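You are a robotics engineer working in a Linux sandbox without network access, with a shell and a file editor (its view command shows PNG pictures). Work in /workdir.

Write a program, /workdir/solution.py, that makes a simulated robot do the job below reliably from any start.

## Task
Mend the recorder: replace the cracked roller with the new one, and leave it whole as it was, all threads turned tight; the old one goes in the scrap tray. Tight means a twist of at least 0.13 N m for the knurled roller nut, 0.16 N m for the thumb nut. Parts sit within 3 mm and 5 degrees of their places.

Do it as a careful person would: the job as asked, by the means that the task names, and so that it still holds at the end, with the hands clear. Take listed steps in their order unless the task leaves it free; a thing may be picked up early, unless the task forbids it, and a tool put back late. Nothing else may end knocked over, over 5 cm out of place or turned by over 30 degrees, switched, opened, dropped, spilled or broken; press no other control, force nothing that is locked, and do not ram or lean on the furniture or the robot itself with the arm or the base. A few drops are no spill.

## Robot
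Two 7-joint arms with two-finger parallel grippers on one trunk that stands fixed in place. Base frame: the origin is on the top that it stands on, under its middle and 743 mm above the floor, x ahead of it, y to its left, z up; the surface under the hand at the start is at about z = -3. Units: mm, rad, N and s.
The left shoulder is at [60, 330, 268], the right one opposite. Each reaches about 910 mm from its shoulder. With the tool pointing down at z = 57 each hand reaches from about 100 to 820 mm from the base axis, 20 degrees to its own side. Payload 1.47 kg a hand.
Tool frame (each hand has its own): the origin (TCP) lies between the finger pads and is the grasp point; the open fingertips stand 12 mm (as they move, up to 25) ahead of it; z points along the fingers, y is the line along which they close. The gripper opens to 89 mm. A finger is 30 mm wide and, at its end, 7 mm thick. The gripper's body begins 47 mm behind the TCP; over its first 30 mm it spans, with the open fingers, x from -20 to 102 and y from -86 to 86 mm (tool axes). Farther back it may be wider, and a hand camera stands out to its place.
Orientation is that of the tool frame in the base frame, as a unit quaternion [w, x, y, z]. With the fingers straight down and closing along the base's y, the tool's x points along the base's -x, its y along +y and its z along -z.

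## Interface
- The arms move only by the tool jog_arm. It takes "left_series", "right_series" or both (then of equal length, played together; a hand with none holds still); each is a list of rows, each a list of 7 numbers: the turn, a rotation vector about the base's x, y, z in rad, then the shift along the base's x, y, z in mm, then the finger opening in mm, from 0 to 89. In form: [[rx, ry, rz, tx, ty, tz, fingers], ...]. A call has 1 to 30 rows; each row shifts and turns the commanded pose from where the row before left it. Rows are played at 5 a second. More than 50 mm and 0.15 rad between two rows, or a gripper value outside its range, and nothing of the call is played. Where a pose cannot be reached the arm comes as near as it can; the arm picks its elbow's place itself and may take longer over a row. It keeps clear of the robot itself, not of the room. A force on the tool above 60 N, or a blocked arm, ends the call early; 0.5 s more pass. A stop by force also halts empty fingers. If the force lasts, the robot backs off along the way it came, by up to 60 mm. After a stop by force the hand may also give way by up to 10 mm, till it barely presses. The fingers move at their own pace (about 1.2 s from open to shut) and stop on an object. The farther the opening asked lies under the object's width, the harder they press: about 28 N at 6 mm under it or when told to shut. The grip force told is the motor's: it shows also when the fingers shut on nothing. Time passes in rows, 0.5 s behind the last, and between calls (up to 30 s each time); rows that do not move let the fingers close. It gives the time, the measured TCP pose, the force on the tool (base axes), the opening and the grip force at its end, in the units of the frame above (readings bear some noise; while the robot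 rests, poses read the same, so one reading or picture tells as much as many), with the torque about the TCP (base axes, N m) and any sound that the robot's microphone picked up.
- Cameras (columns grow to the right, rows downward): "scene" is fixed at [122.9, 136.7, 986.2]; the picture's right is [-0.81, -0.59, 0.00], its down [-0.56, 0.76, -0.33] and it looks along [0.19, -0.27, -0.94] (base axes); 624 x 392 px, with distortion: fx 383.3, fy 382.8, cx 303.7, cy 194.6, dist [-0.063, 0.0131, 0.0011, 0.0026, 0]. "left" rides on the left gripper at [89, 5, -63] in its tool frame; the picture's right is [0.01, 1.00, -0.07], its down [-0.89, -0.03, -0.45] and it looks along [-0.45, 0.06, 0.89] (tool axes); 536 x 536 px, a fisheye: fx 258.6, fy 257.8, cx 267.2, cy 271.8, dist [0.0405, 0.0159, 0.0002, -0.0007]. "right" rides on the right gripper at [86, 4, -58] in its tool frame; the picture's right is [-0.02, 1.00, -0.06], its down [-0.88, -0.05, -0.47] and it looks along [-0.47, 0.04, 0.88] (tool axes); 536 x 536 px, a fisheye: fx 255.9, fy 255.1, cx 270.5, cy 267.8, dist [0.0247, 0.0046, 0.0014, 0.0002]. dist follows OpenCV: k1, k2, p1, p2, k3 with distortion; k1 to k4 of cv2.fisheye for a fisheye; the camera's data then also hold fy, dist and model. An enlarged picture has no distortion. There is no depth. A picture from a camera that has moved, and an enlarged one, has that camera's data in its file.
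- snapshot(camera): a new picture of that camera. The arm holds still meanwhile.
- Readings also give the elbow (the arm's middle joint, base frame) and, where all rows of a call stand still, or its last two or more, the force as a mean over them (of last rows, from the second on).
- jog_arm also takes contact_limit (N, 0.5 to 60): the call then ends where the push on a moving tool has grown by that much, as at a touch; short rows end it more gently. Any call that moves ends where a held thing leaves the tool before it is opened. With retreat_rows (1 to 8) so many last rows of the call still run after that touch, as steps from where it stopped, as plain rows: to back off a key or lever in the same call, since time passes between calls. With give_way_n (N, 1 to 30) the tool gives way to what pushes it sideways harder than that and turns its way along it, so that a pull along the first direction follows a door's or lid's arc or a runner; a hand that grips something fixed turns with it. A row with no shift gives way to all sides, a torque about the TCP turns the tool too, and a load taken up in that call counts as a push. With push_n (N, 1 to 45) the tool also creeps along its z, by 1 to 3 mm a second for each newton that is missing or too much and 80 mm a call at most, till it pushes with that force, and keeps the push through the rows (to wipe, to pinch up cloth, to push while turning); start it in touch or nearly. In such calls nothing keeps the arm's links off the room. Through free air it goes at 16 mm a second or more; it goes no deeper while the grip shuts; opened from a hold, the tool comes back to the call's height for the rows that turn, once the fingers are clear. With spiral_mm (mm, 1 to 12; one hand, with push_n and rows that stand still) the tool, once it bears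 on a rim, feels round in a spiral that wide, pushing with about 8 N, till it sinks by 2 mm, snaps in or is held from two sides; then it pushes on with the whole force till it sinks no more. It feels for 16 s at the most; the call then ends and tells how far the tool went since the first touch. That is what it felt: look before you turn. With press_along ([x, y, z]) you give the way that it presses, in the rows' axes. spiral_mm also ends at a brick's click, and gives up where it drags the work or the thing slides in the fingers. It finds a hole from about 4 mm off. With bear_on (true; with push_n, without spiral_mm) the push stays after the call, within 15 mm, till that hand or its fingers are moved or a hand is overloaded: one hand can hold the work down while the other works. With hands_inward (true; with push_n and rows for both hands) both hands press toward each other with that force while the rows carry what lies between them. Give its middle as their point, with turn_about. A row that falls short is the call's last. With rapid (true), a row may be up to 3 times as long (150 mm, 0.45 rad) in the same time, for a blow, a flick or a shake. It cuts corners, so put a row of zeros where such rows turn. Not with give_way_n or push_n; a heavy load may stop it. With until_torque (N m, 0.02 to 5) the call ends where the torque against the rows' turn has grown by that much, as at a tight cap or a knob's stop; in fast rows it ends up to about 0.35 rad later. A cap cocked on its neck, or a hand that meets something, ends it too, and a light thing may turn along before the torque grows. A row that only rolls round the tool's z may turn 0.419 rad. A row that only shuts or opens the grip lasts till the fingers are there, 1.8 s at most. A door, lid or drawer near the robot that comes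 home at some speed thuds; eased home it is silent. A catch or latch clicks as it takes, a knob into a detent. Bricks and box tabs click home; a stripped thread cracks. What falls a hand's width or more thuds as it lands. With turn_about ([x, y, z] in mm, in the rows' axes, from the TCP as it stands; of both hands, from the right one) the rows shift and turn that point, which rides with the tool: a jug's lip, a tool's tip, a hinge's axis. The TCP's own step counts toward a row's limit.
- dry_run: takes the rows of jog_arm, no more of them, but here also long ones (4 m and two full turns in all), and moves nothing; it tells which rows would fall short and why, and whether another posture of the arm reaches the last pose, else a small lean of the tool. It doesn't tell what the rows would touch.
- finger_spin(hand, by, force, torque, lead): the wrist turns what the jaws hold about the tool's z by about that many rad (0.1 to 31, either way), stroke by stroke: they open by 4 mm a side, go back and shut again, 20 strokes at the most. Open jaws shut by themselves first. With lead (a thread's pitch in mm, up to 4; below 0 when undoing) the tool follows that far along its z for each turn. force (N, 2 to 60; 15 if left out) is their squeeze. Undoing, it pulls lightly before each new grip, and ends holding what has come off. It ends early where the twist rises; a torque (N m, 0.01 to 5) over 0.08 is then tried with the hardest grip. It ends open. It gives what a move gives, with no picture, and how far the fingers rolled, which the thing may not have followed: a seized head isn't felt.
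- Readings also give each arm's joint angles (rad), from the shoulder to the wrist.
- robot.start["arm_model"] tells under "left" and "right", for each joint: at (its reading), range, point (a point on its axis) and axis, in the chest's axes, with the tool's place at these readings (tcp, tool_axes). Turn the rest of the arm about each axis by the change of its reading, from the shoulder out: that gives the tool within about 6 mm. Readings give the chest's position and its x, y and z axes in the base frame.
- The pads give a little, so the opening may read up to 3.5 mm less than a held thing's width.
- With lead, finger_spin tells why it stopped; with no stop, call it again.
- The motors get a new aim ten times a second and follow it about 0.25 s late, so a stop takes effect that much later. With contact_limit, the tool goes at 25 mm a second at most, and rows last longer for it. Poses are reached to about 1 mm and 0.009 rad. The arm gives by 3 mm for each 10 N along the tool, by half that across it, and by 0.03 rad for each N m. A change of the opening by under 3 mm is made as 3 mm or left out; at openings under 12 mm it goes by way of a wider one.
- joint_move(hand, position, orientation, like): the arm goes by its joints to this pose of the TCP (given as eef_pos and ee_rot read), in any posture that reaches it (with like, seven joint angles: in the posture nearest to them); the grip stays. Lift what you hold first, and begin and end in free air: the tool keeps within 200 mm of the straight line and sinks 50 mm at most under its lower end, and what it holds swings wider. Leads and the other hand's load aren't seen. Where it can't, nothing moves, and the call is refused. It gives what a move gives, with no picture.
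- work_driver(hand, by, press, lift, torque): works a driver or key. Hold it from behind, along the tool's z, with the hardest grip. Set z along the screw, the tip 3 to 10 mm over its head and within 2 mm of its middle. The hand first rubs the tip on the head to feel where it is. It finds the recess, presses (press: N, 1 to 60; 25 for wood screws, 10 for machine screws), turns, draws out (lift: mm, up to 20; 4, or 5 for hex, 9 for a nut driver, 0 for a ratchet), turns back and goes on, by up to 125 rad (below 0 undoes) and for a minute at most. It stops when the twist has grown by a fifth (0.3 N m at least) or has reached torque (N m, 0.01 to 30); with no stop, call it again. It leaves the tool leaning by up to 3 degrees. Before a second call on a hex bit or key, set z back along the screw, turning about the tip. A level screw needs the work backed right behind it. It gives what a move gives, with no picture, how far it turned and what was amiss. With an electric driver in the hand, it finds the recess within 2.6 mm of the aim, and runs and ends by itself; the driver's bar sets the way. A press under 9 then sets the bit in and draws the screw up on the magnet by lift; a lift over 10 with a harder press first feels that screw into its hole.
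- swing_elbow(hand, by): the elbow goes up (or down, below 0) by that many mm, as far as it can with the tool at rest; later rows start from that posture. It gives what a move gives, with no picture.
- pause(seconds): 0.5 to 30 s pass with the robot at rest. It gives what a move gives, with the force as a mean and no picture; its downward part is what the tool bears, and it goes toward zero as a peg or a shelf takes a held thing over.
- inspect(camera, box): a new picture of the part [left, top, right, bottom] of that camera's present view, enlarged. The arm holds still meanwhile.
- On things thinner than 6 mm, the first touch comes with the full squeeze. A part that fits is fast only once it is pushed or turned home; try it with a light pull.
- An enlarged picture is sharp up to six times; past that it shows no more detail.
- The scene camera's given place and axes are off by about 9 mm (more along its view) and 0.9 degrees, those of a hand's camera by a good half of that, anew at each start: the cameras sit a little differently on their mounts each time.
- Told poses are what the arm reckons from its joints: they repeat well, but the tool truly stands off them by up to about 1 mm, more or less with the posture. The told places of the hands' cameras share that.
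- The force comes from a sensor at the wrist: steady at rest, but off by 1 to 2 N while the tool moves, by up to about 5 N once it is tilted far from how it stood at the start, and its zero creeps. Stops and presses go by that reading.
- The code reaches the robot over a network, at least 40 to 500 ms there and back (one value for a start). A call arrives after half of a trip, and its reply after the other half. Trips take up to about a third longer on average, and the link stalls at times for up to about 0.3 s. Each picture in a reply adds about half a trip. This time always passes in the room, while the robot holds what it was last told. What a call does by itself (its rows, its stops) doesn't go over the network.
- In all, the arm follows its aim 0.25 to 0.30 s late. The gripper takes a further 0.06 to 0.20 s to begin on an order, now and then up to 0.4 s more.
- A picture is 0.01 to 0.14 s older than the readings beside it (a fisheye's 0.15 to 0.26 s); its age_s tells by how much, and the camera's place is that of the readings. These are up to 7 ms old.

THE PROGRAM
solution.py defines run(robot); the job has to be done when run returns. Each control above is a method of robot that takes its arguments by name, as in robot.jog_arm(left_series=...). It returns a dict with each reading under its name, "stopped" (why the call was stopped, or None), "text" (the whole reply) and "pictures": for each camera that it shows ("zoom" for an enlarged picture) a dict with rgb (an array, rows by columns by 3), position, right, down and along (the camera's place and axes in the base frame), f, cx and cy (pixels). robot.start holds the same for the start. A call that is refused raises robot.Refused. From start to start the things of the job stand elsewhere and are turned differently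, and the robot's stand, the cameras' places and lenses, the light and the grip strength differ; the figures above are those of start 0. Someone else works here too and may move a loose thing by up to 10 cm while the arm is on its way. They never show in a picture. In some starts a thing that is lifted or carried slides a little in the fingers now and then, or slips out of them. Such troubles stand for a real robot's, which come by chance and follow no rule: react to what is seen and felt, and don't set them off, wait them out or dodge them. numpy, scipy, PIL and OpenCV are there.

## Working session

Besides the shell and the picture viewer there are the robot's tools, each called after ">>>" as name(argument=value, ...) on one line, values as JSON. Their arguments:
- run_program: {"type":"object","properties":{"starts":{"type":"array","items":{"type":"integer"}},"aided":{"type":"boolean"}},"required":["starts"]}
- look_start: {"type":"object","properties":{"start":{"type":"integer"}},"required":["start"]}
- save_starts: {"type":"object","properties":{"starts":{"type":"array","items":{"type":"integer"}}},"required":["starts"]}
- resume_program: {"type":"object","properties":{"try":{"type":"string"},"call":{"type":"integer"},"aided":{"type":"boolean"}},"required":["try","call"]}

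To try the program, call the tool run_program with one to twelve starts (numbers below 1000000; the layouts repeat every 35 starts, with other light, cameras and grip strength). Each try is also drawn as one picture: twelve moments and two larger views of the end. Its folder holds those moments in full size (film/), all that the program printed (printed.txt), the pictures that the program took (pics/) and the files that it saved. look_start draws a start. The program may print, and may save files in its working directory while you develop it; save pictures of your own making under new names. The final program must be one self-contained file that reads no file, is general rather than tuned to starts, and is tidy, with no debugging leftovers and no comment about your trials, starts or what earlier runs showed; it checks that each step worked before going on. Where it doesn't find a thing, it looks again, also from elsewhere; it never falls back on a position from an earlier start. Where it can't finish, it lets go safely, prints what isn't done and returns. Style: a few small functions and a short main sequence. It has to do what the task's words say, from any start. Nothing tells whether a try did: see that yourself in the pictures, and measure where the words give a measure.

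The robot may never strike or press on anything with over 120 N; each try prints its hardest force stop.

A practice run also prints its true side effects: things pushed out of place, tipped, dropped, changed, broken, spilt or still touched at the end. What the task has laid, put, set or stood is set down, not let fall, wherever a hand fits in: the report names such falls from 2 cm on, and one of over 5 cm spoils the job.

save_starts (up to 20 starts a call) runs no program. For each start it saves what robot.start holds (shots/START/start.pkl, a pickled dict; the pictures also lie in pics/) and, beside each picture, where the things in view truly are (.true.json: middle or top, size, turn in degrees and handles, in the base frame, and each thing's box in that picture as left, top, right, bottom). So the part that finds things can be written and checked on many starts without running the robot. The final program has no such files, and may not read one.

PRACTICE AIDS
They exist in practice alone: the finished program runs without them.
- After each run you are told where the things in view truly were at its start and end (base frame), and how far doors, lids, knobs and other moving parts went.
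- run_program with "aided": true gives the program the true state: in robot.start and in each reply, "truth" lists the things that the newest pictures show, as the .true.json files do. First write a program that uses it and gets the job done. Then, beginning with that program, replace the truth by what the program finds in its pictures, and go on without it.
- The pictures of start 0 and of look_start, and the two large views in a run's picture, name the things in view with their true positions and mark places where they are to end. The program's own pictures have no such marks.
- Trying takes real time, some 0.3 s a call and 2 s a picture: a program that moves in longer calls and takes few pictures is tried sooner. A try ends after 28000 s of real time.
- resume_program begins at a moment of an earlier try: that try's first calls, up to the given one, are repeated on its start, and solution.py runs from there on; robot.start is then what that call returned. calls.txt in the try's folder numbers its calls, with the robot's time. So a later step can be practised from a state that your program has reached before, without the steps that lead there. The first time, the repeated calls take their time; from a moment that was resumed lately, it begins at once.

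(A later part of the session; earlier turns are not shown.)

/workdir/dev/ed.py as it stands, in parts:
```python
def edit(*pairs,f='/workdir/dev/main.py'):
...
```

```bash
cd /workdir && cat dev/debug.py && cat dev/ed.py && cat dev/lg.sh && cat dev/t6.py && cat dev/data.py && cat dev/drops.py && cat dev/fake.py
```

```text
# ======== practice harness ========
import pickle, sys, traceback, time
np.set_printoptions(precision=2, suppress=True, linewidth=250)
_LOG = open('log.txt', 'w'); _S = dict(n=0, pic=0, truth=[], t=0); _META = []
_DROP, _LOOSEN, _SEED = 0.35, True, 0
def _log(*a): print(*a, file=_LOG, flush=True)
def _where():
    f = sys._getframe(2); out = []
    while f:
        n = f.f_code.co_name
        if n in ('mend', 'run'): break
        if not n.startswith(('_', '<')) and n not in ('jog', 'persist'): out.append(n)
        f = f.f_back
    return '>'.join(out[::-1])
class _Robot:
    def __init__(s, r): s._r = r; s.start = r.start; s.Refused = r.Refused; s.seen = set(); s._truth(r.start); _S['rng'] = np.random.default_rng(int(r.start['pictures']['scene']['rgb'].sum()) + _SEED)
    def _truth(s, r):
        _S['truth'] = r.get('truth') or _S['truth']
        for t in r.get('truth') or []:
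            if 'foot_top_z' in t and 'yaw' in t and any(w in t['name'] for w in ('roller', 'nut', 'cover', 'washer', 'tray', 'recorder')):
                line = f"      TRUE {t['name']} {t['centre']} yaw {t['yaw']} tilt {t['tilt']} {t['foot_top_z']}"
                if line not in s.seen: s.seen.add(line); _log(line)
    def __getattr__(s, name):
        def _call(**k):
            hand = sys._getframe(1).f_locals.get('self'); dropped = False
            if name == 'jog_arm' and _S.get('drop') and hand.load and 'travel' in _where():
                key = f'{hand.side}_series'; rows = np.array(k[key])
                if np.linalg.norm(rows[:, 3:5].sum(0)) > 60:
                    _S['drop'] = False; dropped = True; rows = rows[:_S['rng'].integers(2, len(rows) + 1)]; rows[-2:, 6] = hand.opening + 8
                    r = s._r.jog_arm(**{key: rows.tolist()}); _log('DROP', hand.load.name, r[f'{hand.side}_eef_pos']); s._r.pause(seconds=2)
                    s._truth(s._r.snapshot(camera=hand.side)); _S['n'] += 3; k = {key: [[0] * 7]}
            r = getattr(s._r, name)(**k)
            if dropped: r['stopped'] = 'dropped'
            _S['n'] += 1; _S['t'] = r.get('t', _S['t'])
            if name == 'inspect': _log(_S['n'], _where(), k['box'], r['pictures']['zoom']['rgb'].shape[:2]); s._truth(r); return r
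            d = 'left' if 'left_series' in k or k.get('hand') == 'left' else 'right'; g = lambda n: r[f'{d}_{n}']
            z = Rotation.from_quat(np.roll(g('ee_rot'), -1)).apply([0, 0, 1])
            extra = [l[:110] for l in r['text'].split('\n') if l and not l.startswith(('t:', 'left_', 'right_', 'chest', 'right joints', 'left joints'))]
            _log(_S['n'], r['t'], d[0], _where(), g('eef_pos'), 'tl', (z[:2] * 1000).round().astype(int), 'j7', g('joint angles')[6], 'op', g('opening'), 'F', g('wrist_force'), 'Mz', g('moment')[2], *extra)
            return r
        return _call
_refine = Plan.refine
def _ref(self, outline, pose, freedom):
    out, score = _refine(self, outline, pose, freedom); _S['pic'] += 1
    _log('   fit', _S['pic'], out[:3], 'd', out[:3] - self.centre, 'ang', np.degrees(out[3:]).round(1), 'score %.2f' % score)
    im = np.clip(255 * (self.rgb / 255) ** .7, 0, 255).astype(np.uint8).copy()
    for c in self.trace(outline, out)[0]: cv2.circle(im, (int(np.clip(c[1], -1e4, 1e4) * 16), int(np.clip(c[0], -1e4, 1e4) * 16)), 20, (0, 255, 0), -1, cv2.LINE_AA, 4)
    cv2.putText(im, f"{_S['pic']} {score:.2f}", (4, 26), 0, .9, (0, 255, 255), 2); cv2.imwrite(f"fit_{_S['pic']:03d}.jpg", im[..., ::-1])
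    _META.append(dict(call=_S['n'], pic=_S['pic'], where=_where(), part=_S.get('part'), eye=self.eye, axes=self._axes, centre=self.centre, half=self.step * PLAN / 2, pose=out, score=score, freedom=freedom, k=_S.get('k'), truth=_S['truth']))
    return out, score
Plan.refine = _ref
_init = Plan.__init__
def _ini(self, picture, eye, axes, centre, half): _init(self, picture, eye, axes, centre, half); self._axes = axes
Plan.__init__ = _ini
_persist = persist
def persist(robot, step, part, *a):
    _S['part'] = getattr(part, 'name', ''); _log('=====', step.__name__, _S['part'], 'call', _S['n'], 't', _S['t'], 'seat', getattr(part, 'seat', ''))
    _S['drop'] = _S['rng'].random() < _DROP * (0.3 if 'cover' in _S['part'] else 1); _S['loosen'] = _LOOSEN
    return _persist(robot, step, part, *a)
_tighten = tighten
def tighten(nut):
    most = _tighten(nut)
    if _S['loosen']:
        _S['loosen'] = False; idle = regrip(nut, 0); seq = []
        for i in range(20): stroke(nut, 0.04); seq.append(round(float(idle - nut.hand.twist), 2))
        _log('LOOSEN', nut.name, most, seq); return 0
    return most
_calibrate = calibrate
def calibrate(hand, *a):
    _calibrate(hand, *a); _S['k'] = hand.recorder.scale
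    _log('CAL', hand.side, hand.camera_shift, np.degrees(hand.camera_turn), hand.recorder.pose, 'k %.4f' % hand.recorder.scale)
_tinit = Trouble.__init__
def _ti(self, m): _tinit(self, m); _log('TROUBLE', m)
Trouble.__init__ = _ti
_run = run
def run(robot):
    t0 = time.time()
    try: _run(_Robot(robot))
    except BaseException: _log(traceback.format_exc()); raise
    finally: pickle.dump(_META, open('meta.pkl', 'wb')); print('calls', _S['n'], 't', _S['t'], 'real %.0f' % (time.time() - t0))
def edit(*pairs,f='/workdir/dev/main.py'):
    s=open(f).read()
    for a,b in zip(pairs[::2],pairs[1::2]):
        assert s.count(a)==1,(s.count(a),a)
        s=s.replace(a,b)
    open(f,'w').write(s)
    open('/workdir/solution.py','w').write(open('/workdir/dev/main.py').read()+open('/workdir/dev/debug.py').read())
    compile(s,f,'exec')
#!/bin/bash
# lg.sh run from-pattern to-pattern
awk "/$2/,/$3/" /workdir/runs/$1/log.txt | sed -E 's/(take_off|put_on|pick_up|scrap|locate|look_closely|hover|travel)>//g; s/stopped in row ([0-9]+) \((left|right) hand\): (.{22}).*/STOP\1 \3/; s/, /,/g; s/ +/ /g; s/>(move|grip) / /' | cut -c1-170
from data import *
import main,drops
from main import *
ims=[]
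def view(m,p,k,level,half=150,c=(60,0)):
    R=Recorder(p[:3]+UP*COVER_TOP*k,p[3],k);pic=loadpic(m['file'])
    g=(np.dstack(np.indices((750,750)))-375)*half/375+c
    P=placed(np.dstack([g,np.full((750,750),level)]).reshape(-1,3)*k,R.pose).reshape(750,750,3)
    rays=(P-m['eye'])@m['axes'].T;px=rays[...,:2]/rays[...,2:]*pic['f']+[pic['cx'],pic['cy']]
    im=cv2.remap(pic['rgb'],np.float32(px-.5),None,cv2.INTER_LINEAR)
    for v in range(-200,201,50):
        a=int((v-c[0])*375/half+375);b=int((v-c[1])*375/half+375)
        cv2.line(im,(0,a),(750,a),(0,255,0),1);cv2.line(im,(b,0),(b,750),(0,255,0),1);cv2.putText(im,str(v),(2,a),0,.5,(0,255,255));cv2.putText(im,str(v),(b,14),0,.5,(0,255,255))
    return im
def wide(run):
    fs=sorted(glob.glob(f'/workdir/runs/{run}/pics/*_zoom.png'),key=lambda f:int(f.split('/')[-1].split('_')[0]))
    L=open(f'/workdir/runs/{run}/log.txt').read().split('\n');out=[];i=0;C={}
    for l in L:
        if l.startswith('CAL'): b=re.findall(r'\[([^]]*)\]',l);C[l.split()[1][0]]=(np.array(b[0].split(),float),np.radians(np.array(b[1].split(),float)))
        if l.startswith('====='): part=' '.join(l.split(' call')[0].split()[2:])
        if l[:1].isdigit() and ' tl ' in l: side=l.split()[2]
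        if 'look [' in l and l[0].isdigit():
            if 'search>scout' in l:
                pic=loadpic(fs[i]);tool=Rotation.from_euler('z',np.pi/2*(1 if side=='l' else -1))*Rotation.from_quat([0,1,0,0])
                out.append(dict(file=fs[i],part=part,eye=pic['position']+tool.apply(C[side][0]),axes=Rotation.from_rotvec(tool.apply(C[side][1])).apply([pic[a] for a in('right','down','along')])))
            i+=1
    return out
import re
if __name__=='__main__':
    for run,i,c in (('019_start1',0,(50,50)),('019_start13',-7,(50,-10))):
        p,k=drops.cal(run);ims.append(view(wide(run)[i],p,k,82,c=c))
    a=np.hstack(ims)
    ms=[m for m in fits('019_start1') if 'look_closely' in m['where']][-3:-1]+[m for m in fits('019_start4') if 'look_closely' in m['where']][-2:]+[m for m in fits('019_start12') if 'look_closely' in m['where']][-3:-2]
    b=np.hstack([cv2.resize(cv2.imread(m['jpg']),(300,300),interpolation=cv2.INTER_AREA) for m in ms])
    cv2.imwrite('m.png',np.vstack([a[...,::-1],b]))
    for m in ms: print(m['pose'][:3].round(1),[ (t['centre'],t['tilt']) for t in m['truth'] if 'nut' in t['name']])
import pickle,glob,json,cv2,numpy as np
from scipy.spatial.transform import Rotation as Rot
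def loadpic(f):
    p=json.load(open(f[:-4]+'.json'))
    p={k:(np.array(v) if isinstance(v,list) else v) for k,v in p.items()}
    p['rgb']=cv2.imread(f)[...,::-1].copy();p['file']=f;return p
def load(run):
    M=pickle.load(open(f'/workdir/runs/{run}/meta.pkl','rb'))
    fs=[f for f in sorted(glob.glob(f'/workdir/runs/{run}/pics/*.png'),key=lambda f:int(f.split('/')[-1].split('_')[0])) if '/000_' not in f]
    assert len(fs)==len(M),(len(fs),len(M))
    out=[]
    for m,f in zip(M,fs):
        p=loadpic(f);p.update(m);p['rot']=Rot.from_quat(m['quat']);out.append(p)
    return out
def mont(ims,cols,sz,name='m'):
    ims=[cv2.resize(np.ascontiguousarray(i).astype(np.uint8),(sz,sz),interpolation=cv2.INTER_AREA) for i in ims]
    while len(ims)%cols: ims.append(np.zeros_like(ims[0]))
    cv2.imwrite(f'/workdir/dev/{name}.png',np.vstack([np.hstack(ims[i:i+cols]) for i in range(0,len(ims),cols)])[...,::-1])
def overlay(plan,outline,pose,text=''):
    im=np.clip(255*(plan.rgb/255)**.7,0,255).astype(np.uint8).copy()
    for c in plan.trace(outline,pose)[0]: cv2.circle(im,(int(np.clip(c[1],-1e4,1e4)*16),int(np.clip(c[0],-1e4,1e4)*16)),22,(0,255,0),-1,cv2.LINE_AA,4)
    cv2.putText(im,text,(4,26),0,.9,(0,255,255),2);return im
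def cam(p,fix):
    return p['position']+p['rot'].apply(fix[:3]),Rot.from_rotvec(p['rot'].apply(fix[3:])).apply([p['right'],p['down'],p['along']])
def rdmap(items,rs,ds,a0,a1):
    """mean edge score of arcs over (radius, depth); items = (plan, pose, k)"""
    from see import strokes,arc,ndimage
    S=np.zeros((len(ds),len(rs)))
    for pl,pose,k in items:
        f=pl.edges(pl.blur);u=strokes(arc(1,0,a0,a1))
        for i,d in enumerate(ds):
            o=(u[None]*rs[:,None,None,None]-[0,0,d]).reshape(-1,2,3)*k
            c,dr=pl.trace(o,pose);S[i]+=(ndimage.map_coordinates(f,c.T,order=1)/dr).real.reshape(len(rs),-1).mean(1)
    S/=len(items)
    pk=np.argwhere((S==ndimage.maximum_filter(S,7))&(S>.3))
    return sorted([(round(float(S[i,j]),2),round(float(rs[j]),2),round(float(ds[i]),2)) for i,j in pk],reverse=True)[:8]
def pinhole(p,at,fov=100,n=900):
    import coarse
    a=np.array(at)-p['position'];a/=np.linalg.norm(a);r=np.cross(p['down'],a);r/=np.linalg.norm(r);d=np.cross(a,r);f=n/2/np.tan(np.radians(fov/2))
    v,u=np.indices((n,n));P=p['position']+100*(a+((u-n/2)/f)[...,None]*r+((v-n/2)/f)[...,None]*d)
    return dict(p,rgb=cv2.remap(p['rgb'],coarse.project(p,P).astype(np.float32),None,cv2.INTER_CUBIC),right=r,down=d,along=a,f=f,cx=n/2,cy=n/2)
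def fits(run):
    M=pickle.load(open(f'/workdir/runs/{run}/meta.pkl','rb'))
    fs=sorted(glob.glob(f'/workdir/runs/{run}/pics/*_zoom.png'),key=lambda f:int(f.split('/')[-1].split('_')[0]))
    calls=[int(l.split()[0]) for l in open(f'/workdir/runs/{run}/log.txt') if 'look [' in l and l[0].isdigit()]
    F=dict(zip(calls,fs))
    for m in M: m['file']=F.get(m['call']);m['jpg']=f"/workdir/runs/{run}/fit_{m['pic']:03d}.jpg";m['run']=run
    return M
def replan(m,centre=None,half=None):
    import main
    return main.Plan(loadpic(m['file']),m['eye'],m['axes'],m['centre'] if centre is None else centre,half or m['half'])
def showfits(ms,cols=6,sz=250): mont([cv2.putText(cv2.imread(m['jpg']),m['run'][9:],(4,470),0,.9,(0,255,255),2)[...,::-1] for m in ms],cols,sz)
import re,glob,sys,numpy as np
np.set_printoptions(precision=0,suppress=True)
def cal(run):
    l=[l for l in open(f'/workdir/runs/{run}/log.txt') if l.startswith('CAL left')][0]
    p=[float(x) for x in re.findall(r'\[([^]]*)\]',l)[2].split()];return np.array(p),float(l.split()[-1])
def loc(p,k,q):
    d=np.array(q)-p[:3];c,s=np.cos(p[3]),np.sin(p[3]);return (np.array([c*d[0]+s*d[1],-s*d[0]+c*d[1],d[2]])/k).round().astype(int)
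if __name__=='__main__':
  for run in sorted(glob.glob(f'/workdir/runs/{sys.argv[1]}*')):
    run=run.split('/')[-1];L=open(f'/workdir/runs/{run}/log.txt').read().split('\n');p,k=cal(run)
    for i,l in enumerate(L):
        if l.startswith('LOOSEN'): print(run[9:],l)
        if l.startswith('TROUBLE') and 'slipped' in l:
            name=l[12:l.index(' slipped')];key=name.replace('left ','').replace('right ','')
            j=i-1
            while j>i-25 and not L[j].startswith('DROP'): j-=1
            inj=L[j].startswith('DROP') and not any('TROUBLE' in x for x in L[j:i]);at=eval(re.search(r'\[[^]]*\]',L[i-1])[0])
            e=i+1
            while e<len(L) and not L[e].startswith('=====') and 'slipped' not in L[e]: e+=1
            T=[x for x in L[(j if inj else i):e] if 'TRUE' in x and key in x]
            tr=[x.split()[2][:4]+x.split()[-3][:3] for x in L[i+1:e] if x.startswith('TROUBLE')]
            print(run[9:],name,'inj' if inj else 'NAT '+L[i-1].split()[3][-40:],L[i-1].split()[0],loc(p,k,at),'->',*( (loc(p,k,eval(re.search(r'\[[^]]*\]',T[0])[0])),T[0][T[0].index('tilt'):].split('[')[0]) if T else ()),len(tr),'OK' if e<len(L) and L[e].startswith('==') else 'x')
"""Kinematic stand-in that checks the code paths and the rows' limits (no pictures)."""
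import sys,pickle,numpy as np;sys.path.insert(0,'/workdir/dev')
import main
from scipy.spatial.transform import Rotation as R
class Robot:
    class Refused(Exception):pass
    def __init__(s):
        s.start=pickle.load(open('/workdir/shots/0/start.pkl','rb'));s.r=dict(s.start);s.n=0;s.w=20
    def jog_arm(s,**k):
        d='left' if 'left_series' in k else 'right';rows=np.array(k[d+'_series']);r=s.r=dict(s.r);s.n+=1
        assert 1<=len(rows)<=30
        for row in rows:
            a,b=np.linalg.norm(row[:3]),np.linalg.norm(row[3:6]);assert (a<=.15 and b<=50) or (a<=.419 and b<=2.2),row
            r[d+'_eef_pos']=np.array(r[d+'_eef_pos'])+row[3:6];r[d+'_ee_rot']=np.roll((R.from_rotvec(row[:3])*R.from_quat(np.roll(r[d+'_ee_rot'],-1))).as_quat(),1)
            j=list(r[d+'_joint angles']);j[6]+=row[2]*(1 if d=='left' else -1);r[d+'_joint angles']=j
        f=sys._getframe(1);names=[];part=None
        while f: names.append(f.f_code.co_name);part=part or f.f_locals.get('part');f=f.f_back
        r[d+'_opening']=rows[-1,6] or (part.width if part else 0);r['stopped']=None;r['text']=''
        r[d+'_moment']=[0,0,.3 if 'tighten' in names and 'stroke' in names else 0]
        if 'touch' in names and k.get('contact_limit')==3: r[d+'_eef_pos'][2]+={'start_thread':6,'calibrate':25,'set_down':15}.get(names[names.index('touch')+1],6);r['stopped']='x'
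        if names[1:4].count('start_thread') and 'feel' in names or 'until_torque' in k: r['stopped']='x'
        return r
    def inspect(s,camera,box):
        r=s.r;t=R.from_quat(np.roll(r[camera+'_ee_rot'],-1));assert 0<=min(box) and max(box)<=536
        return dict(pictures=dict(zoom=dict(rgb=np.random.randint(0,255,(536,536,3),np.uint8),f=500,cx=268,cy=268,position=r[camera+'_eef_pos']+t.apply([89,0,-60]),right=t.apply([0,1,0]),down=t.apply([-.89,0,-.45]),along=t.apply([-.45,0,.89]))))
sp=main.spot
def spot(hand,outline,near,reach,yaws=None,lifts=(0,),tilted=False,brown=None):
    pl,g=main.scout(hand,outline,near,reach,None if yaws is None else yaws[:2],lifts[:2]);p=np.r_[near,0 if yaws is None else np.mean(yaws),0,0]
    pl.refine(outline,p,(yaws is not None,tilted,tilted));pl.is_brown(p);return p
main.spot=spot
se=main.search
main.search=lambda part,a:(se(part,a),[part.pose])[1]
def ft(hand):
    m=hand.recorder.at(160,-300,22);main.overlook(hand,m);hand.tray=main.rim(np.r_[m,0,0,0],50,35);return m-[0,0,18]
main.find_tray=ft
r=Robot();main.run(r);print(r.n)
```

```bash
cd /workdir/dev && sed -i "s/('019_start13',-7,/('019_start13',0,/" t6.py && python3 t6.py; sed -i 's/_DROP, _LOOSEN, _SEED = 0.35, True, 0/_DROP, _LOOSEN, _SEED = 0, True, 0/' debug.py && python3 -c "
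from ed import edit; edit()" && grep -n "^_DROP" ../solution.py
```

```text
[384.  44.  89.] [([309.0, 116.0, 80.0], 180), ([412.0, 403.0, 11.0], 0), ([413.0, 360.0, 11.0], 0)]
[376.  37.  90.] [([309.0, 116.0, 80.0], 180), ([412.0, 403.0, 11.0], 0), ([413.0, 360.0, 11.0], 0)]
[391.  69.  85.] [([425.0, 408.0, 14.0], 180), ([390.0, 365.0, 14.0], 0)]
[390.  75.  85.] [([425.0, 408.0, 14.0], 180), ([390.0, 365.0, 14.0], 0)]
[374. 206. 103.] [([307.0, 142.0, 77.0], 0), ([375.0, 365.0, 17.0], 0), ([383.0, 329.0, 17.0], 0)]
760:_DROP, _LOOSEN, _SEED = 0, True, 0
```

View /workdir/dev/m.png

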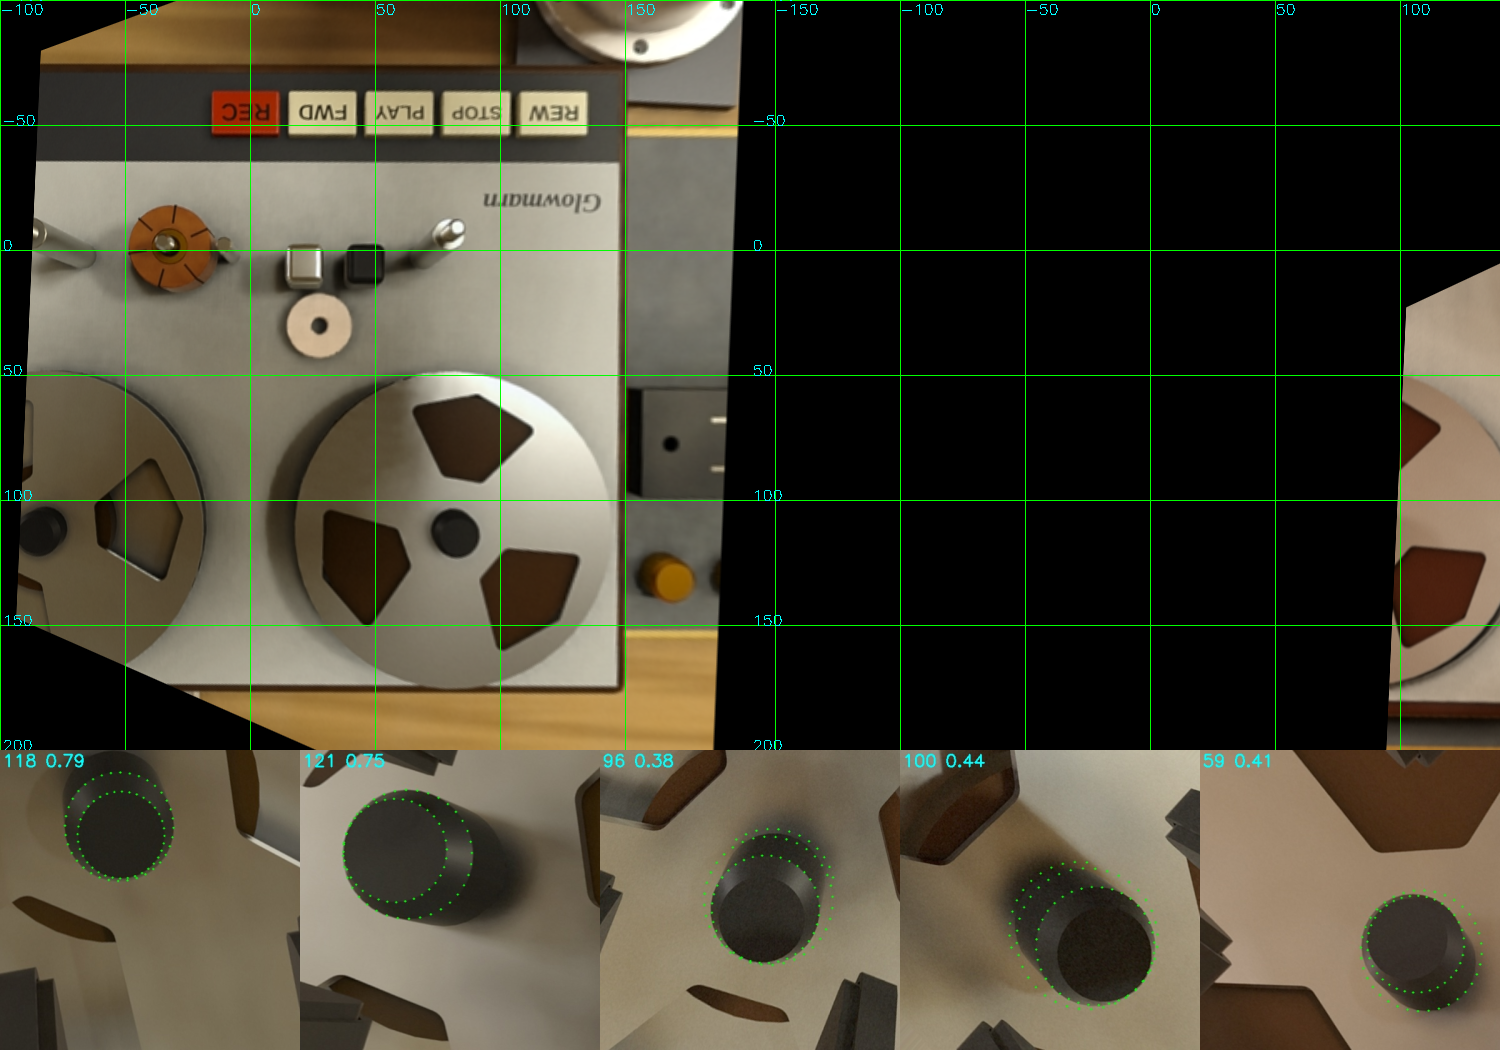

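>>> run_program(starts=[18,19,20,21,23,24,25,27,28,29,30,31], aided=true)

```text
start 18: the program ran to its end; ended at 1157 s after 653 calls; force stops 0; side effects: none; picture: runs/020_start18/film.png
truly, at the start (base frame, mm): new roller middle [365.0, -148.0, 20.0], turned 5.0 degrees; head cover middle [297.0, 80.0, 121.0], turned -99.0 degrees; thumb nut middle [310.0, 156.0, 143.0], turned -99.0 degrees; thumb nut middle [285.0, 3.0, 143.0], turned -99.0 degrees; scrap tray top [410.0, -237.0, 15.0], turned 63.0 degrees; recorder middle [353.0, 70.0, 78.0], turned -99.0 degrees; leaflet middle [579.0, -220.0, 132.0], turned -99.0 degrees; scrap tray middle [410.0, -237.0, 22.0], turned 63.0 degrees; recorder work board middle [358.0, 70.0, 5.0], turned -99.0 degrees
truly, at the end (base frame, mm): new roller middle [292.0, 46.0, 97.0], turned -175.0 degrees; head cover middle [298.0, 79.0, 121.0], turned -99.0 degrees; thumb nut middle [310.0, 155.0, 143.0], turned 75.0 degrees; thumb nut middle [285.0, 1.0, 143.0], turned 83.0 degrees; cracked roller middle [412.0, -237.0, 24.0], turned -20.0 degrees; scrap tray top [410.0, -237.0, 15.0], turned 63.0 degrees; scrap tray middle [410.0, -237.0, 22.0], turned 63.0 degrees; leaflet middle [579.0, -220.0, 132.0], turned -99.0 degrees; music stand desk middle [695.0, -623.0, 261.0], turned to 0.0 degrees (shut 0.0, open 55.0); recorder middle [353.0, 69.0, 78.0], turned -99.0 degrees; snare drum second tension screw middle [419.0, 630.0, -37.0], turned to -0.0 degrees (shut 0.0, open 360.0)
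truly, parts that move: music stand desk turns from 0 (shut) to 55 (open) degrees: 0 at the start, 0 to 0 on the way, 0 at the end; snare drum second tension screw turns from 0 (shut) to 360 (open) degrees: -0 at the start, -0 to -0 on the way, -0 at the end; snare drum third tension screw turns from 0 (shut) to 360 (open) degrees: -0 at the start, -0 to -0 on the way, -0 at the end; snare drum fourth tension screw turns from 0 (shut) to 360 (open) degrees: -0 at the start, -0 to -0 on the way, -0 at the end
The roller nut is tight at 0.19 N m.
The left thumb nut is tight at 0.26 N m.
The right thumb nut is tight at 0.27 N m.
The recorder is mended.
calls 653 t 1156.7 real 2680

start 19: the program ran to its end; ended at 1353 s after 710 calls; force stops 0; side effects: none; picture: runs/020_start19/film.png
truly, at the start (base frame, mm): new roller middle [351.0, -228.0, 17.0], turned -135.0 degrees; head cover middle [310.0, 18.0, 115.0], turned -101.0 degrees; thumb nut middle [324.0, 93.0, 137.0], turned -101.0 degrees; thumb nut middle [295.0, -57.0, 137.0], turned -101.0 degrees; scrap tray top [406.0, -296.0, 12.0], turned 77.0 degrees; recorder middle [364.0, 7.0, 73.0], turned -101.0 degrees; recorder work board middle [368.0, 7.0, 2.0], turned -101.0 degrees; scrap tray middle [406.0, -296.0, 18.0], turned 77.0 degrees; leaflet middle [580.0, -289.0, 129.0], turned -101.0 degrees
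truly, at the end (base frame, mm): new roller middle [304.0, -14.0, 92.0], turned 15.0 degrees; head cover middle [309.0, 17.0, 115.0], turned -101.0 degrees; thumb nut middle [324.0, 93.0, 137.0], turned 92.0 degrees; thumb nut middle [295.0, -57.0, 137.0], turned 53.0 degrees; cracked roller middle [408.0, -296.0, 21.0], turned -21.0 degrees; scrap tray top [406.0, -296.0, 12.0], turned 76.0 degrees; scrap tray middle [406.0, -296.0, 18.0], turned 76.0 degrees; leaflet middle [580.0, -289.0, 129.0], turned -101.0 degrees; snare drum second tension screw middle [447.0, 565.0, -40.0], turned to -0.0 degrees (shut 0.0, open 360.0); music stand desk middle [684.0, -697.0, 258.0], turned to 0.0 degrees (shut 0.0, open 55.0)
truly, parts that move: music stand desk turns from 0 (shut) to 55 (open) degrees: 0 at the start, 0 to 0 on the way, 0 at the end; snare drum second tension screw turns from 0 (shut) to 360 (open) degrees: -0 at the start, -0 to -0 on the way, -0 at the end; snare drum third tension screw turns from 0 (shut) to 360 (open) degrees: -0 at the start, -0 to -0 on the way, -0 at the end; snare drum fourth tension screw turns from 0 (shut) to 360 (open) degrees: -0 at the start, -0 to -0 on the way, -0 at the end
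Trying again: the fingers cannot get down beside the new roller.
Trying again: the fingers cannot get down beside the new roller.
The roller nut is tight at 0.22 N m.
The left thumb nut is tight at 0.27 N m.
The right thumb nut is tight at 0.25 N m.
The recorder is mended.
calls 710 t 1352.8 real 2963

start 20: the program ran to its end; ended at 1333 s after 782 calls; force stops 0; side effects: none; picture: runs/020_start20/film.png
truly, at the start (base frame, mm): new roller middle [436.0, -88.0, 14.0], turned 91.0 degrees; head cover middle [287.0, 135.0, 103.0], turned -77.0 degrees; thumb nut middle [272.0, 202.0, 122.0], turned -77.0 degrees; thumb nut middle [302.0, 68.0, 122.0], turned -77.0 degrees; scrap tray top [515.0, -133.0, 10.0], turned 89.0 degrees; recorder middle [336.0, 146.0, 65.0], turned -77.0 degrees; scrap tray middle [515.0, -133.0, 18.0], turned 89.0 degrees; recorder work board middle [341.0, 147.0, 0.0], turned -77.0 degrees; leaflet middle [654.0, -38.0, 127.0], turned -77.0 degrees
truly, at the end (base frame, mm): new roller middle [294.0, 107.0, 82.0], turned -71.0 degrees; head cover middle [288.0, 137.0, 103.0], turned -77.0 degrees; thumb nut middle [272.0, 202.0, 122.0], turned -164.0 degrees; thumb nut middle [303.0, 68.0, 122.0], turned 63.0 degrees; cracked roller middle [516.0, -134.0, 19.0], turned 2.0 degrees; scrap tray top [515.0, -133.0, 10.0], turned 89.0 degrees; recorder middle [336.0, 146.0, 65.0], turned -77.0 degrees; recorder work board middle [341.0, 147.0, 0.0], turned -77.0 degrees
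truly, parts that move: snare drum third tension screw turns from 0 (shut) to 360 (open) degrees: -0 at the start, -0 to -0 on the way, -0 at the end; snare drum second tension screw turns from 0 (shut) to 360 (open) degrees: -0 at the start, -0 to -0 on the way, -0 at the end; music stand desk turns from 0 (shut) to 55 (open) degrees: 0 at the start, 0 to 0 on the way, 0 at the end
The roller nut is tight at 0.19 N m.
The left thumb nut is tight at 0.25 N m.
The right thumb nut is tight at 0.23 N m.
The recorder is mended.
calls 782 t 1332.8 real 3086

start 21: the program ran to its end; ended at 1096 s after 669 calls; force stops 0; side effects: none; picture: runs/020_start21/film.png
truly, at the start (base frame, mm): new roller middle [333.0, -221.0, 19.0], turned 4.0 degrees; head cover middle [251.0, 32.0, 118.0], turned -92.0 degrees; thumb nut middle [254.0, 108.0, 139.0], turned -92.0 degrees; thumb nut middle [249.0, -44.0, 139.0], turned -92.0 degrees; scrap tray top [418.0, -285.0, 14.0], turned 85.0 degrees; recorder middle [306.0, 30.0, 75.0], turned -92.0 degrees; leaflet middle [568.0, -228.0, 132.0], turned -92.0 degrees; recorder work board middle [311.0, 30.0, 5.0], turned -92.0 degrees; scrap tray middle [418.0, -285.0, 21.0], turned 85.0 degrees; microphone stand boom middle [840.0, -140.0, 329.0], turned to -0.0 degrees (shut 0.0, open 50.0)
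truly, at the end (base frame, mm): new roller middle [251.0, -1.0, 94.0], turned -166.0 degrees; head cover middle [253.0, 30.0, 117.0], turned -92.0 degrees; thumb nut middle [255.0, 108.0, 139.0], turned 46.0 degrees; thumb nut middle [250.0, -45.0, 139.0], turned 48.0 degrees; cracked roller middle [417.0, -284.0, 23.0], turned -2.0 degrees; scrap tray top [418.0, -285.0, 14.0], turned 85.0 degrees; scrap tray middle [418.0, -285.0, 21.0], turned 85.0 degrees; leaflet middle [568.0, -228.0, 132.0], turned -92.0 degrees; snare drum second tension screw middle [299.0, 593.0, -37.0], turned to -0.0 degrees (shut 0.0, open 360.0); music stand desk middle [735.0, -614.0, 261.0], turned to 0.0 degrees (shut 0.0, open 55.0); snare drum third tension screw middle [498.0, 587.0, -37.0], turned to -0.0 degrees (shut 0.0, open 360.0)
truly, parts that move: microphone stand boom turns from 0 (shut) to 50 (open) degrees: -0 at the start, -0 to -0 on the way, -0 at the end; music stand desk turns from 0 (shut) to 55 (open) degrees: 0 at the start, 0 to 0 on the way, 0 at the end; snare drum second tension screw turns from 0 (shut) to 360 (open) degrees: -0 at the start, -0 to -0 on the way, -0 at the end; snare drum third tension screw turns from 0 (shut) to 360 (open) degrees: -0 at the start, -0 to -0 on the way, -0 at the end; snare drum fourth tension screw turns from 0 (shut) to 360 (open) degrees: -0 at the start, -0 to -0 on the way, -0 at the end
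The roller nut is tight at 0.33 N m.
Trying again: the head cover slipped out of the fingers.
The left thumb nut is tight at 0.27 N m.
The right thumb nut is tight at 0.24 N m.
The recorder is mended.
calls 669 t 1096.0 real 2285

start 23: the program ran to its end; ended at 281 s after 141 calls; force stops 0; side effects: none; picture: runs/020_start23/film.png
truly, at the start (base frame, mm): new roller middle [443.0, -135.0, 12.0], turned 20.0 degrees; head cover middle [307.0, 121.0, 111.0], turned -80.0 degrees; thumb nut middle [294.0, 197.0, 132.0], turned -80.0 degrees; thumb nut middle [320.0, 45.0, 132.0], turned -80.0 degrees; scrap tray top [516.0, -104.0, 7.0], turned 93.0 degrees; recorder middle [362.0, 131.0, 68.0], turned -80.0 degrees; recorder work board middle [366.0, 131.0, -3.0], turned -80.0 degrees; scrap tray middle [516.0, -104.0, 14.0], turned 93.0 degrees; leaflet middle [670.0, -69.0, 123.0], turned -80.0 degrees
truly, at the end (base frame, mm): new roller middle [443.0, -135.0, 12.0], turned 20.0 degrees; head cover middle [307.0, 121.0, 111.0], turned -80.0 degrees; thumb nut middle [294.0, 196.0, 132.0], turned -80.0 degrees; thumb nut middle [364.0, 160.0, 80.0], turned -140.0 degrees; scrap tray top [516.0, -104.0, 7.0], turned 93.0 degrees; recorder middle [362.0, 130.0, 68.0], turned -80.0 degrees; recorder work board middle [367.0, 131.0, -3.0], turned -80.0 degrees
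Trying again: the right thumb nut slipped out of the fingers.
Trying again: the fingers cannot get down beside the right thumb nut.
Trying again: the fingers cannot get down beside the right thumb nut.
Trying again: the fingers cannot get down beside the right thumb nut.
Trying again: the fingers cannot get down beside the right thumb nut.
Trying again: the fingers cannot get down beside the right thumb nut.
Trying again: the fingers cannot get down beside the right thumb nut.
The recorder is not mended: the fingers cannot get down beside the right thumb nut. Not done: right thumb nut, left thumb nut, head cover, roller nut, washer, cracked roller, new roller.
calls 141 t 280.7 real 498

start 24: the program ran to its end; ended at 1350 s after 680 calls; force stops 0; side effects: none; picture: runs/020_start24/film.png
truly, at the start (base frame, mm): new roller middle [413.0, -103.0, 13.0], turned 58.0 degrees; head cover middle [288.0, 104.0, 111.0], turned -82.0 degrees; thumb nut middle [277.0, 179.0, 132.0], turned -82.0 degrees; thumb nut middle [299.0, 29.0, 132.0], turned -82.0 degrees; scrap tray top [496.0, -171.0, 8.0], turned 91.0 degrees; recorder middle [342.0, 112.0, 69.0], turned -82.0 degrees; scrap tray middle [496.0, -171.0, 15.0], turned 91.0 degrees; leaflet middle [646.0, -96.0, 125.0], turned -82.0 degrees; recorder work board middle [347.0, 113.0, -1.0], turned -82.0 degrees
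truly, at the end (base frame, mm): new roller middle [292.0, 72.0, 88.0], turned -127.0 degrees; head cover middle [288.0, 103.0, 111.0], turned -81.0 degrees; thumb nut middle [277.0, 178.0, 132.0], turned 169.0 degrees; thumb nut middle [299.0, 28.0, 132.0], turned -58.0 degrees; cracked roller middle [495.0, -172.0, 17.0], turned -12.0 degrees; scrap tray top [496.0, -171.0, 8.0], turned 91.0 degrees; recorder middle [342.0, 111.0, 69.0], turned -82.0 degrees; scrap tray middle [496.0, -171.0, 15.0], turned 91.0 degrees; recorder work board middle [347.0, 112.0, -1.0], turned -82.0 degrees
truly, parts that move: snare drum third tension screw turns from 0 (shut) to 360 (open) degrees: -0 at the start, -0 to -0 on the way, -0 at the end; snare drum second tension screw turns from 0 (shut) to 360 (open) degrees: -0 at the start, -0 to -0 on the way, -0 at the end; snare drum fourth tension screw turns from 0 (shut) to 360 (open) degrees: -0 at the start, -0 to -0 on the way, -0 at the end; music stand desk turns from 0 (shut) to 55 (open) degrees: 0 at the start, 0 to 0 on the way, 0 at the end; snare drum first tension screw turns from 0 (shut) to 360 (open) degrees: -0 at the start, -0 to -0 on the way, -0 at the end
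The roller nut is tight at 0.21 N m.
The left thumb nut is tight at 0.24 N m.
The right thumb nut is tight at 0.25 N m.
The recorder is mended.
calls 680 t 1349.9 real 2872

start 25: the program ran to its end; ended at 1276 s after 747 calls; force stops 0; side effects: none; picture: runs/020_start25/film.png
truly, at the start (base frame, mm): new roller middle [412.0, -116.0, 11.0], turned -37.0 degrees; head cover middle [314.0, 91.0, 107.0], turned -88.0 degrees; thumb nut middle [312.0, 165.0, 128.0], turned -88.0 degrees; thumb nut middle [316.0, 16.0, 128.0], turned -88.0 degrees; scrap tray top [483.0, -202.0, 6.0], turned 90.0 degrees; recorder middle [368.0, 92.0, 66.0], turned -88.0 degrees; scrap tray middle [483.0, -202.0, 13.0], turned 90.0 degrees; leaflet middle [645.0, -149.0, 123.0], turned -88.0 degrees; recorder work board middle [373.0, 93.0, -4.0], turned -88.0 degrees
truly, at the end (base frame, mm): new roller middle [315.0, 58.0, 84.0], turned 144.0 degrees; head cover middle [316.0, 89.0, 107.0], turned -88.0 degrees; thumb nut middle [312.0, 164.0, 128.0], turned 122.0 degrees; thumb nut middle [317.0, 15.0, 128.0], turned 6.0 degrees; cracked roller middle [484.0, -202.0, 15.0], turned -18.0 degrees; scrap tray top [484.0, -202.0, 6.0], turned 90.0 degrees; scrap tray middle [484.0, -202.0, 13.0], turned 90.0 degrees; recorder middle [368.0, 91.0, 66.0], turned -88.0 degrees
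truly, parts that move: snare drum third tension screw turns from 0 (shut) to 360 (open) degrees: -0 at the start, -0 to -0 on the way, -0 at the end; snare drum second tension screw turns from 0 (shut) to 360 (open) degrees: -0 at the start, -0 to -0 on the way, -0 at the end; snare drum fourth tension screw turns from 0 (shut) to 360 (open) degrees: -0 at the start, -0 to -0 on the way, -0 at the end; music stand desk turns from 0 (shut) to 55 (open) degrees: 0 at the start, 0 to 0 on the way, 0 at the end
The roller nut is tight at 0.28 N m.
The left thumb nut is tight at 0.32 N m.
The right thumb nut is tight at 0.25 N m.
The recorder is mended.
calls 747 t 1276.2 real 2907

start 27: the program ran to its end; ended at 1152 s after 673 calls; force stops 0; side effects: none; picture: runs/020_start27/film.png
truly, at the start (base frame, mm): new roller middle [351.0, -147.0, 18.0], turned 180.0 degrees; head cover middle [275.0, 103.0, 108.0], turned -94.0 degrees; thumb nut middle [280.0, 172.0, 127.0], turned -94.0 degrees; thumb nut middle [270.0, 33.0, 127.0], turned -94.0 degrees; scrap tray top [421.0, -206.0, 13.0], turned 86.0 degrees; leaflet middle [577.0, -169.0, 131.0], turned -94.0 degrees; scrap tray middle [421.0, -206.0, 20.0], turned 86.0 degrees; recorder middle [325.0, 99.0, 69.0], turned -94.0 degrees; recorder work board middle [330.0, 99.0, 4.0], turned -94.0 degrees; microphone stand boom middle [852.0, -92.0, 328.0], turned to -0.0 degrees (shut 0.0, open 50.0)
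truly, at the end (base frame, mm): new roller middle [272.0, 72.0, 86.0], turned -3.0 degrees; head cover middle [275.0, 100.0, 108.0], turned -94.0 degrees; thumb nut middle [279.0, 170.0, 127.0], turned 84.0 degrees; thumb nut middle [269.0, 31.0, 127.0], turned 111.0 degrees; cracked roller middle [420.0, -206.0, 22.0], turned -14.0 degrees; scrap tray top [421.0, -206.0, 13.0], turned 86.0 degrees; scrap tray middle [421.0, -206.0, 20.0], turned 86.0 degrees; leaflet middle [577.0, -169.0, 131.0], turned -94.0 degrees; music stand desk middle [729.0, -561.0, 260.0], turned to 0.0 degrees (shut 0.0, open 55.0); recorder middle [324.0, 97.0, 69.0], turned -94.0 degrees
truly, parts that move: microphone stand boom turns from 0 (shut) to 50 (open) degrees: -0 at the start, -0 to -0 on the way, -0 at the end; music stand desk turns from 0 (shut) to 55 (open) degrees: 0 at the start, 0 to 0 on the way, 0 at the end; snare drum third tension screw turns from 0 (shut) to 360 (open) degrees: -0 at the start, -0 to -0 on the way, -0 at the end; snare drum second tension screw turns from 0 (shut) to 360 (open) degrees: -0 at the start, -0 to -0 on the way, -0 at the end
Trying again: the head cover slipped out of the fingers.
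The roller nut is tight at 0.20 N m.
The left thumb nut is tight at 0.26 N m.
The right thumb nut is tight at 0.26 N m.
The recorder is mended.
calls 673 t 1151.7 real 2594

start 28: the program ran to its end; ended at 1123 s after 669 calls; force stops 0; side effects: none; picture: runs/020_start28/film.png
truly, at the start (base frame, mm): new roller middle [352.0, -228.0, 14.0], turned 157.0 degrees; head cover middle [297.0, 45.0, 104.0], turned -98.0 degrees; thumb nut middle [306.0, 114.0, 123.0], turned -98.0 degrees; thumb nut middle [288.0, -24.0, 123.0], turned -98.0 degrees; scrap tray top [417.0, -285.0, 10.0], turned 70.0 degrees; recorder middle [347.0, 39.0, 65.0], turned -98.0 degrees; recorder work board middle [352.0, 38.0, 0.0], turned -98.0 degrees; scrap tray middle [417.0, -285.0, 17.0], turned 70.0 degrees; leaflet middle [581.0, -245.0, 127.0], turned -98.0 degrees
truly, at the end (base frame, mm): new roller middle [293.0, 17.0, 83.0], turned 50.0 degrees; head cover middle [298.0, 45.0, 104.0], turned -97.0 degrees; thumb nut middle [306.0, 115.0, 123.0], turned 38.0 degrees; thumb nut middle [288.0, -23.0, 123.0], turned 21.0 degrees; cracked roller middle [417.0, -284.0, 18.0], turned -27.0 degrees; scrap tray top [417.0, -285.0, 10.0], turned 70.0 degrees; scrap tray middle [417.0, -285.0, 17.0], turned 70.0 degrees; leaflet middle [581.0, -245.0, 127.0], turned -98.0 degrees; music stand desk middle [709.0, -645.0, 256.0], turned to 0.0 degrees (shut 0.0, open 55.0); snare drum second tension screw middle [397.0, 600.0, -42.0], turned to -0.0 degrees (shut 0.0, open 360.0)
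truly, parts that move: music stand desk turns from 0 (shut) to 55 (open) degrees: 0 at the start, 0 to 0 on the way, 0 at the end; snare drum second tension screw turns from 0 (shut) to 360 (open) degrees: -0 at the start, -0 to -0 on the way, -0 at the end; snare drum third tension screw turns from 0 (shut) to 360 (open) degrees: -0 at the start, -0 to -0 on the way, -0 at the end
The roller nut is tight at 0.19 N m.
The left thumb nut is tight at 0.27 N m.
The right thumb nut is tight at 0.28 N m.
The recorder is mended.
calls 669 t 1122.8 real 2520

start 29: the program ran to its end; ended at 1116 s after 695 calls; force stops 0; side effects: none; picture: runs/020_start29/film.png
truly, at the start (base frame, mm): new roller middle [334.0, -195.0, 12.0], turned 27.0 degrees; head cover middle [297.0, 69.0, 103.0], turned -101.0 degrees; thumb nut middle [310.0, 138.0, 122.0], turned -101.0 degrees; thumb nut middle [284.0, 0.0, 122.0], turned -101.0 degrees; scrap tray top [406.0, -253.0, 8.0], turned 81.0 degrees; recorder middle [347.0, 60.0, 64.0], turned -101.0 degrees; leaflet middle [565.0, -236.0, 125.0], turned -101.0 degrees; scrap tray middle [406.0, -253.0, 15.0], turned 81.0 degrees; recorder work board middle [352.0, 59.0, -2.0], turned -101.0 degrees
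truly, at the end (base frame, mm): new roller middle [292.0, 38.0, 81.0], turned -99.0 degrees; head cover middle [296.0, 67.0, 103.0], turned -101.0 degrees; thumb nut middle [310.0, 136.0, 122.0], turned -92.0 degrees; thumb nut middle [284.0, -2.0, 122.0], turned -29.0 degrees; cracked roller middle [407.0, -254.0, 16.0], turned -12.0 degrees; scrap tray top [406.0, -253.0, 8.0], turned 81.0 degrees; scrap tray middle [406.0, -253.0, 15.0], turned 81.0 degrees; leaflet middle [565.0, -236.0, 125.0], turned -101.0 degrees; music stand desk middle [670.0, -643.0, 254.0], turned to 0.0 degrees (shut 0.0, open 55.0)
truly, parts that move: music stand desk turns from 0 (shut) to 55 (open) degrees: 0 at the start, 0 to 0 on the way, 0 at the end; snare drum second tension screw turns from 0 (shut) to 360 (open) degrees: -0 at the start, -0 to -0 on the way, -0 at the end; snare drum third tension screw turns from 0 (shut) to 360 (open) degrees: -0 at the start, -0 to -0 on the way, -0 at the end; snare drum fourth tension screw turns from 0 (shut) to 360 (open) degrees: -0 at the start, -0 to -0 on the way, -0 at the end; microphone stand boom turns from 0 (shut) to 50 (open) degrees: -0 at the start, -0 to -0 on the way, -0 at the end
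The roller nut is tight at 0.20 N m.
The left thumb nut is tight at 0.24 N m.
The right thumb nut is tight at 0.25 N m.
The recorder is mended.
calls 695 t 1116.3 real 2568

start 30: the program ran to its end; ended at 1181 s after 680 calls; force stops 0; side effects: none; picture: runs/020_start30/film.png
truly, at the start (base frame, mm): new roller middle [420.0, -88.0, 20.0], turned 147.0 degrees; head cover middle [292.0, 139.0, 112.0], turned -79.0 degrees; thumb nut middle [279.0, 208.0, 131.0], turned -79.0 degrees; thumb nut middle [305.0, 69.0, 131.0], turned -79.0 degrees; scrap tray top [500.0, -117.0, 16.0], turned -74.0 degrees; recorder middle [342.0, 148.0, 72.0], turned -79.0 degrees; recorder work board middle [347.0, 149.0, 6.0], turned -79.0 degrees; scrap tray middle [500.0, -117.0, 24.0], turned -74.0 degrees; leaflet middle [653.0, -48.0, 133.0], turned -79.0 degrees
truly, at the end (base frame, mm): new roller middle [297.0, 109.0, 90.0], turned 19.0 degrees; head cover middle [292.0, 138.0, 112.0], turned -79.0 degrees; thumb nut middle [278.0, 208.0, 131.0], turned -154.0 degrees; thumb nut middle [304.0, 69.0, 131.0], turned -31.0 degrees; cracked roller middle [500.0, -118.0, 24.0], turned 1.0 degrees; scrap tray top [500.0, -117.0, 16.0], turned -74.0 degrees; recorder middle [342.0, 148.0, 72.0], turned -79.0 degrees; recorder work board middle [346.0, 149.0, 6.0], turned -79.0 degrees
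truly, parts that move: snare drum third tension screw turns from 0 (shut) to 360 (open) degrees: -0 at the start, -0 to -0 on the way, -0 at the end; snare drum second tension screw turns from 0 (shut) to 360 (open) degrees: -0 at the start, -0 to -0 on the way, -0 at the end; snare drum fourth tension screw turns from 0 (shut) to 360 (open) degrees: -0 at the start, -0 to -0 on the way, -0 at the end
The roller nut is tight at 0.19 N m.
The left thumb nut is tight at 0.26 N m.
The right thumb nut is tight at 0.24 N m.
The recorder is mended.
calls 680 t 1180.9 real 2642

start 31: the program ran to its end; ended at 1435 s after 851 calls; force stops 0; side effects: none; picture: runs/020_start31/film.png
truly, at the start (base frame, mm): new roller middle [340.0, -149.0, 10.0], turned 12.0 degrees; head cover middle [273.0, 102.0, 98.0], turned -94.0 degrees; thumb nut middle [279.0, 169.0, 117.0], turned -94.0 degrees; thumb nut middle [268.0, 34.0, 117.0], turned -94.0 degrees; scrap tray top [397.0, -200.0, 6.0], turned 75.0 degrees; leaflet middle [571.0, -172.0, 123.0], turned -94.0 degrees; scrap tray middle [397.0, -200.0, 13.0], turned 75.0 degrees; recorder middle [322.0, 98.0, 60.0], turned -94.0 degrees; recorder work board middle [327.0, 98.0, -3.0], turned -94.0 degrees
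truly, at the end (base frame, mm): new roller middle [272.0, 72.0, 77.0], turned -79.0 degrees; head cover middle [275.0, 99.0, 98.0], turned -95.0 degrees; thumb nut middle [279.0, 168.0, 117.0], turned -167.0 degrees; thumb nut middle [269.0, 33.0, 117.0], turned -57.0 degrees; cracked roller middle [400.0, -201.0, 14.0], turned 1.0 degrees; scrap tray top [397.0, -200.0, 6.0], turned 75.0 degrees; scrap tray middle [397.0, -200.0, 13.0], turned 75.0 degrees; music stand desk middle [721.0, -565.0, 253.0], turned to 0.0 degrees (shut 0.0, open 55.0); leaflet middle [571.0, -172.0, 123.0], turned -94.0 degrees; recorder middle [323.0, 97.0, 60.0], turned -94.0 degrees
truly, parts that move: music stand desk turns from 0 (shut) to 55 (open) degrees: 0 at the start, 0 to 0 on the way, 0 at the end; snare drum third tension screw turns from 0 (shut) to 360 (open) degrees: -0 at the start, -0 to -0 on the way, -0 at the end; snare drum second tension screw turns from 0 (shut) to 360 (open) degrees: -0 at the start, -0 to -0 on the way, -0 at the end; snare drum fourth tension screw turns from 0 (shut) to 360 (open) degrees: -0 at the start, -0 to -0 on the way, -0 at the end
Trying again: the cracked roller slipped out of the fingers.
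Trying again: the fingers cannot get down beside the cracked roller.
Trying again: the fingers missed the washer.
The roller nut is tight at 0.17 N m.
The left thumb nut is tight at 0.26 N m.
Trying again: the right thumb nut slipped out of the fingers.
The right thumb nut is tight at 0.24 N m.
The recorder is mended.
calls 851 t 1434.6 real 3256
```

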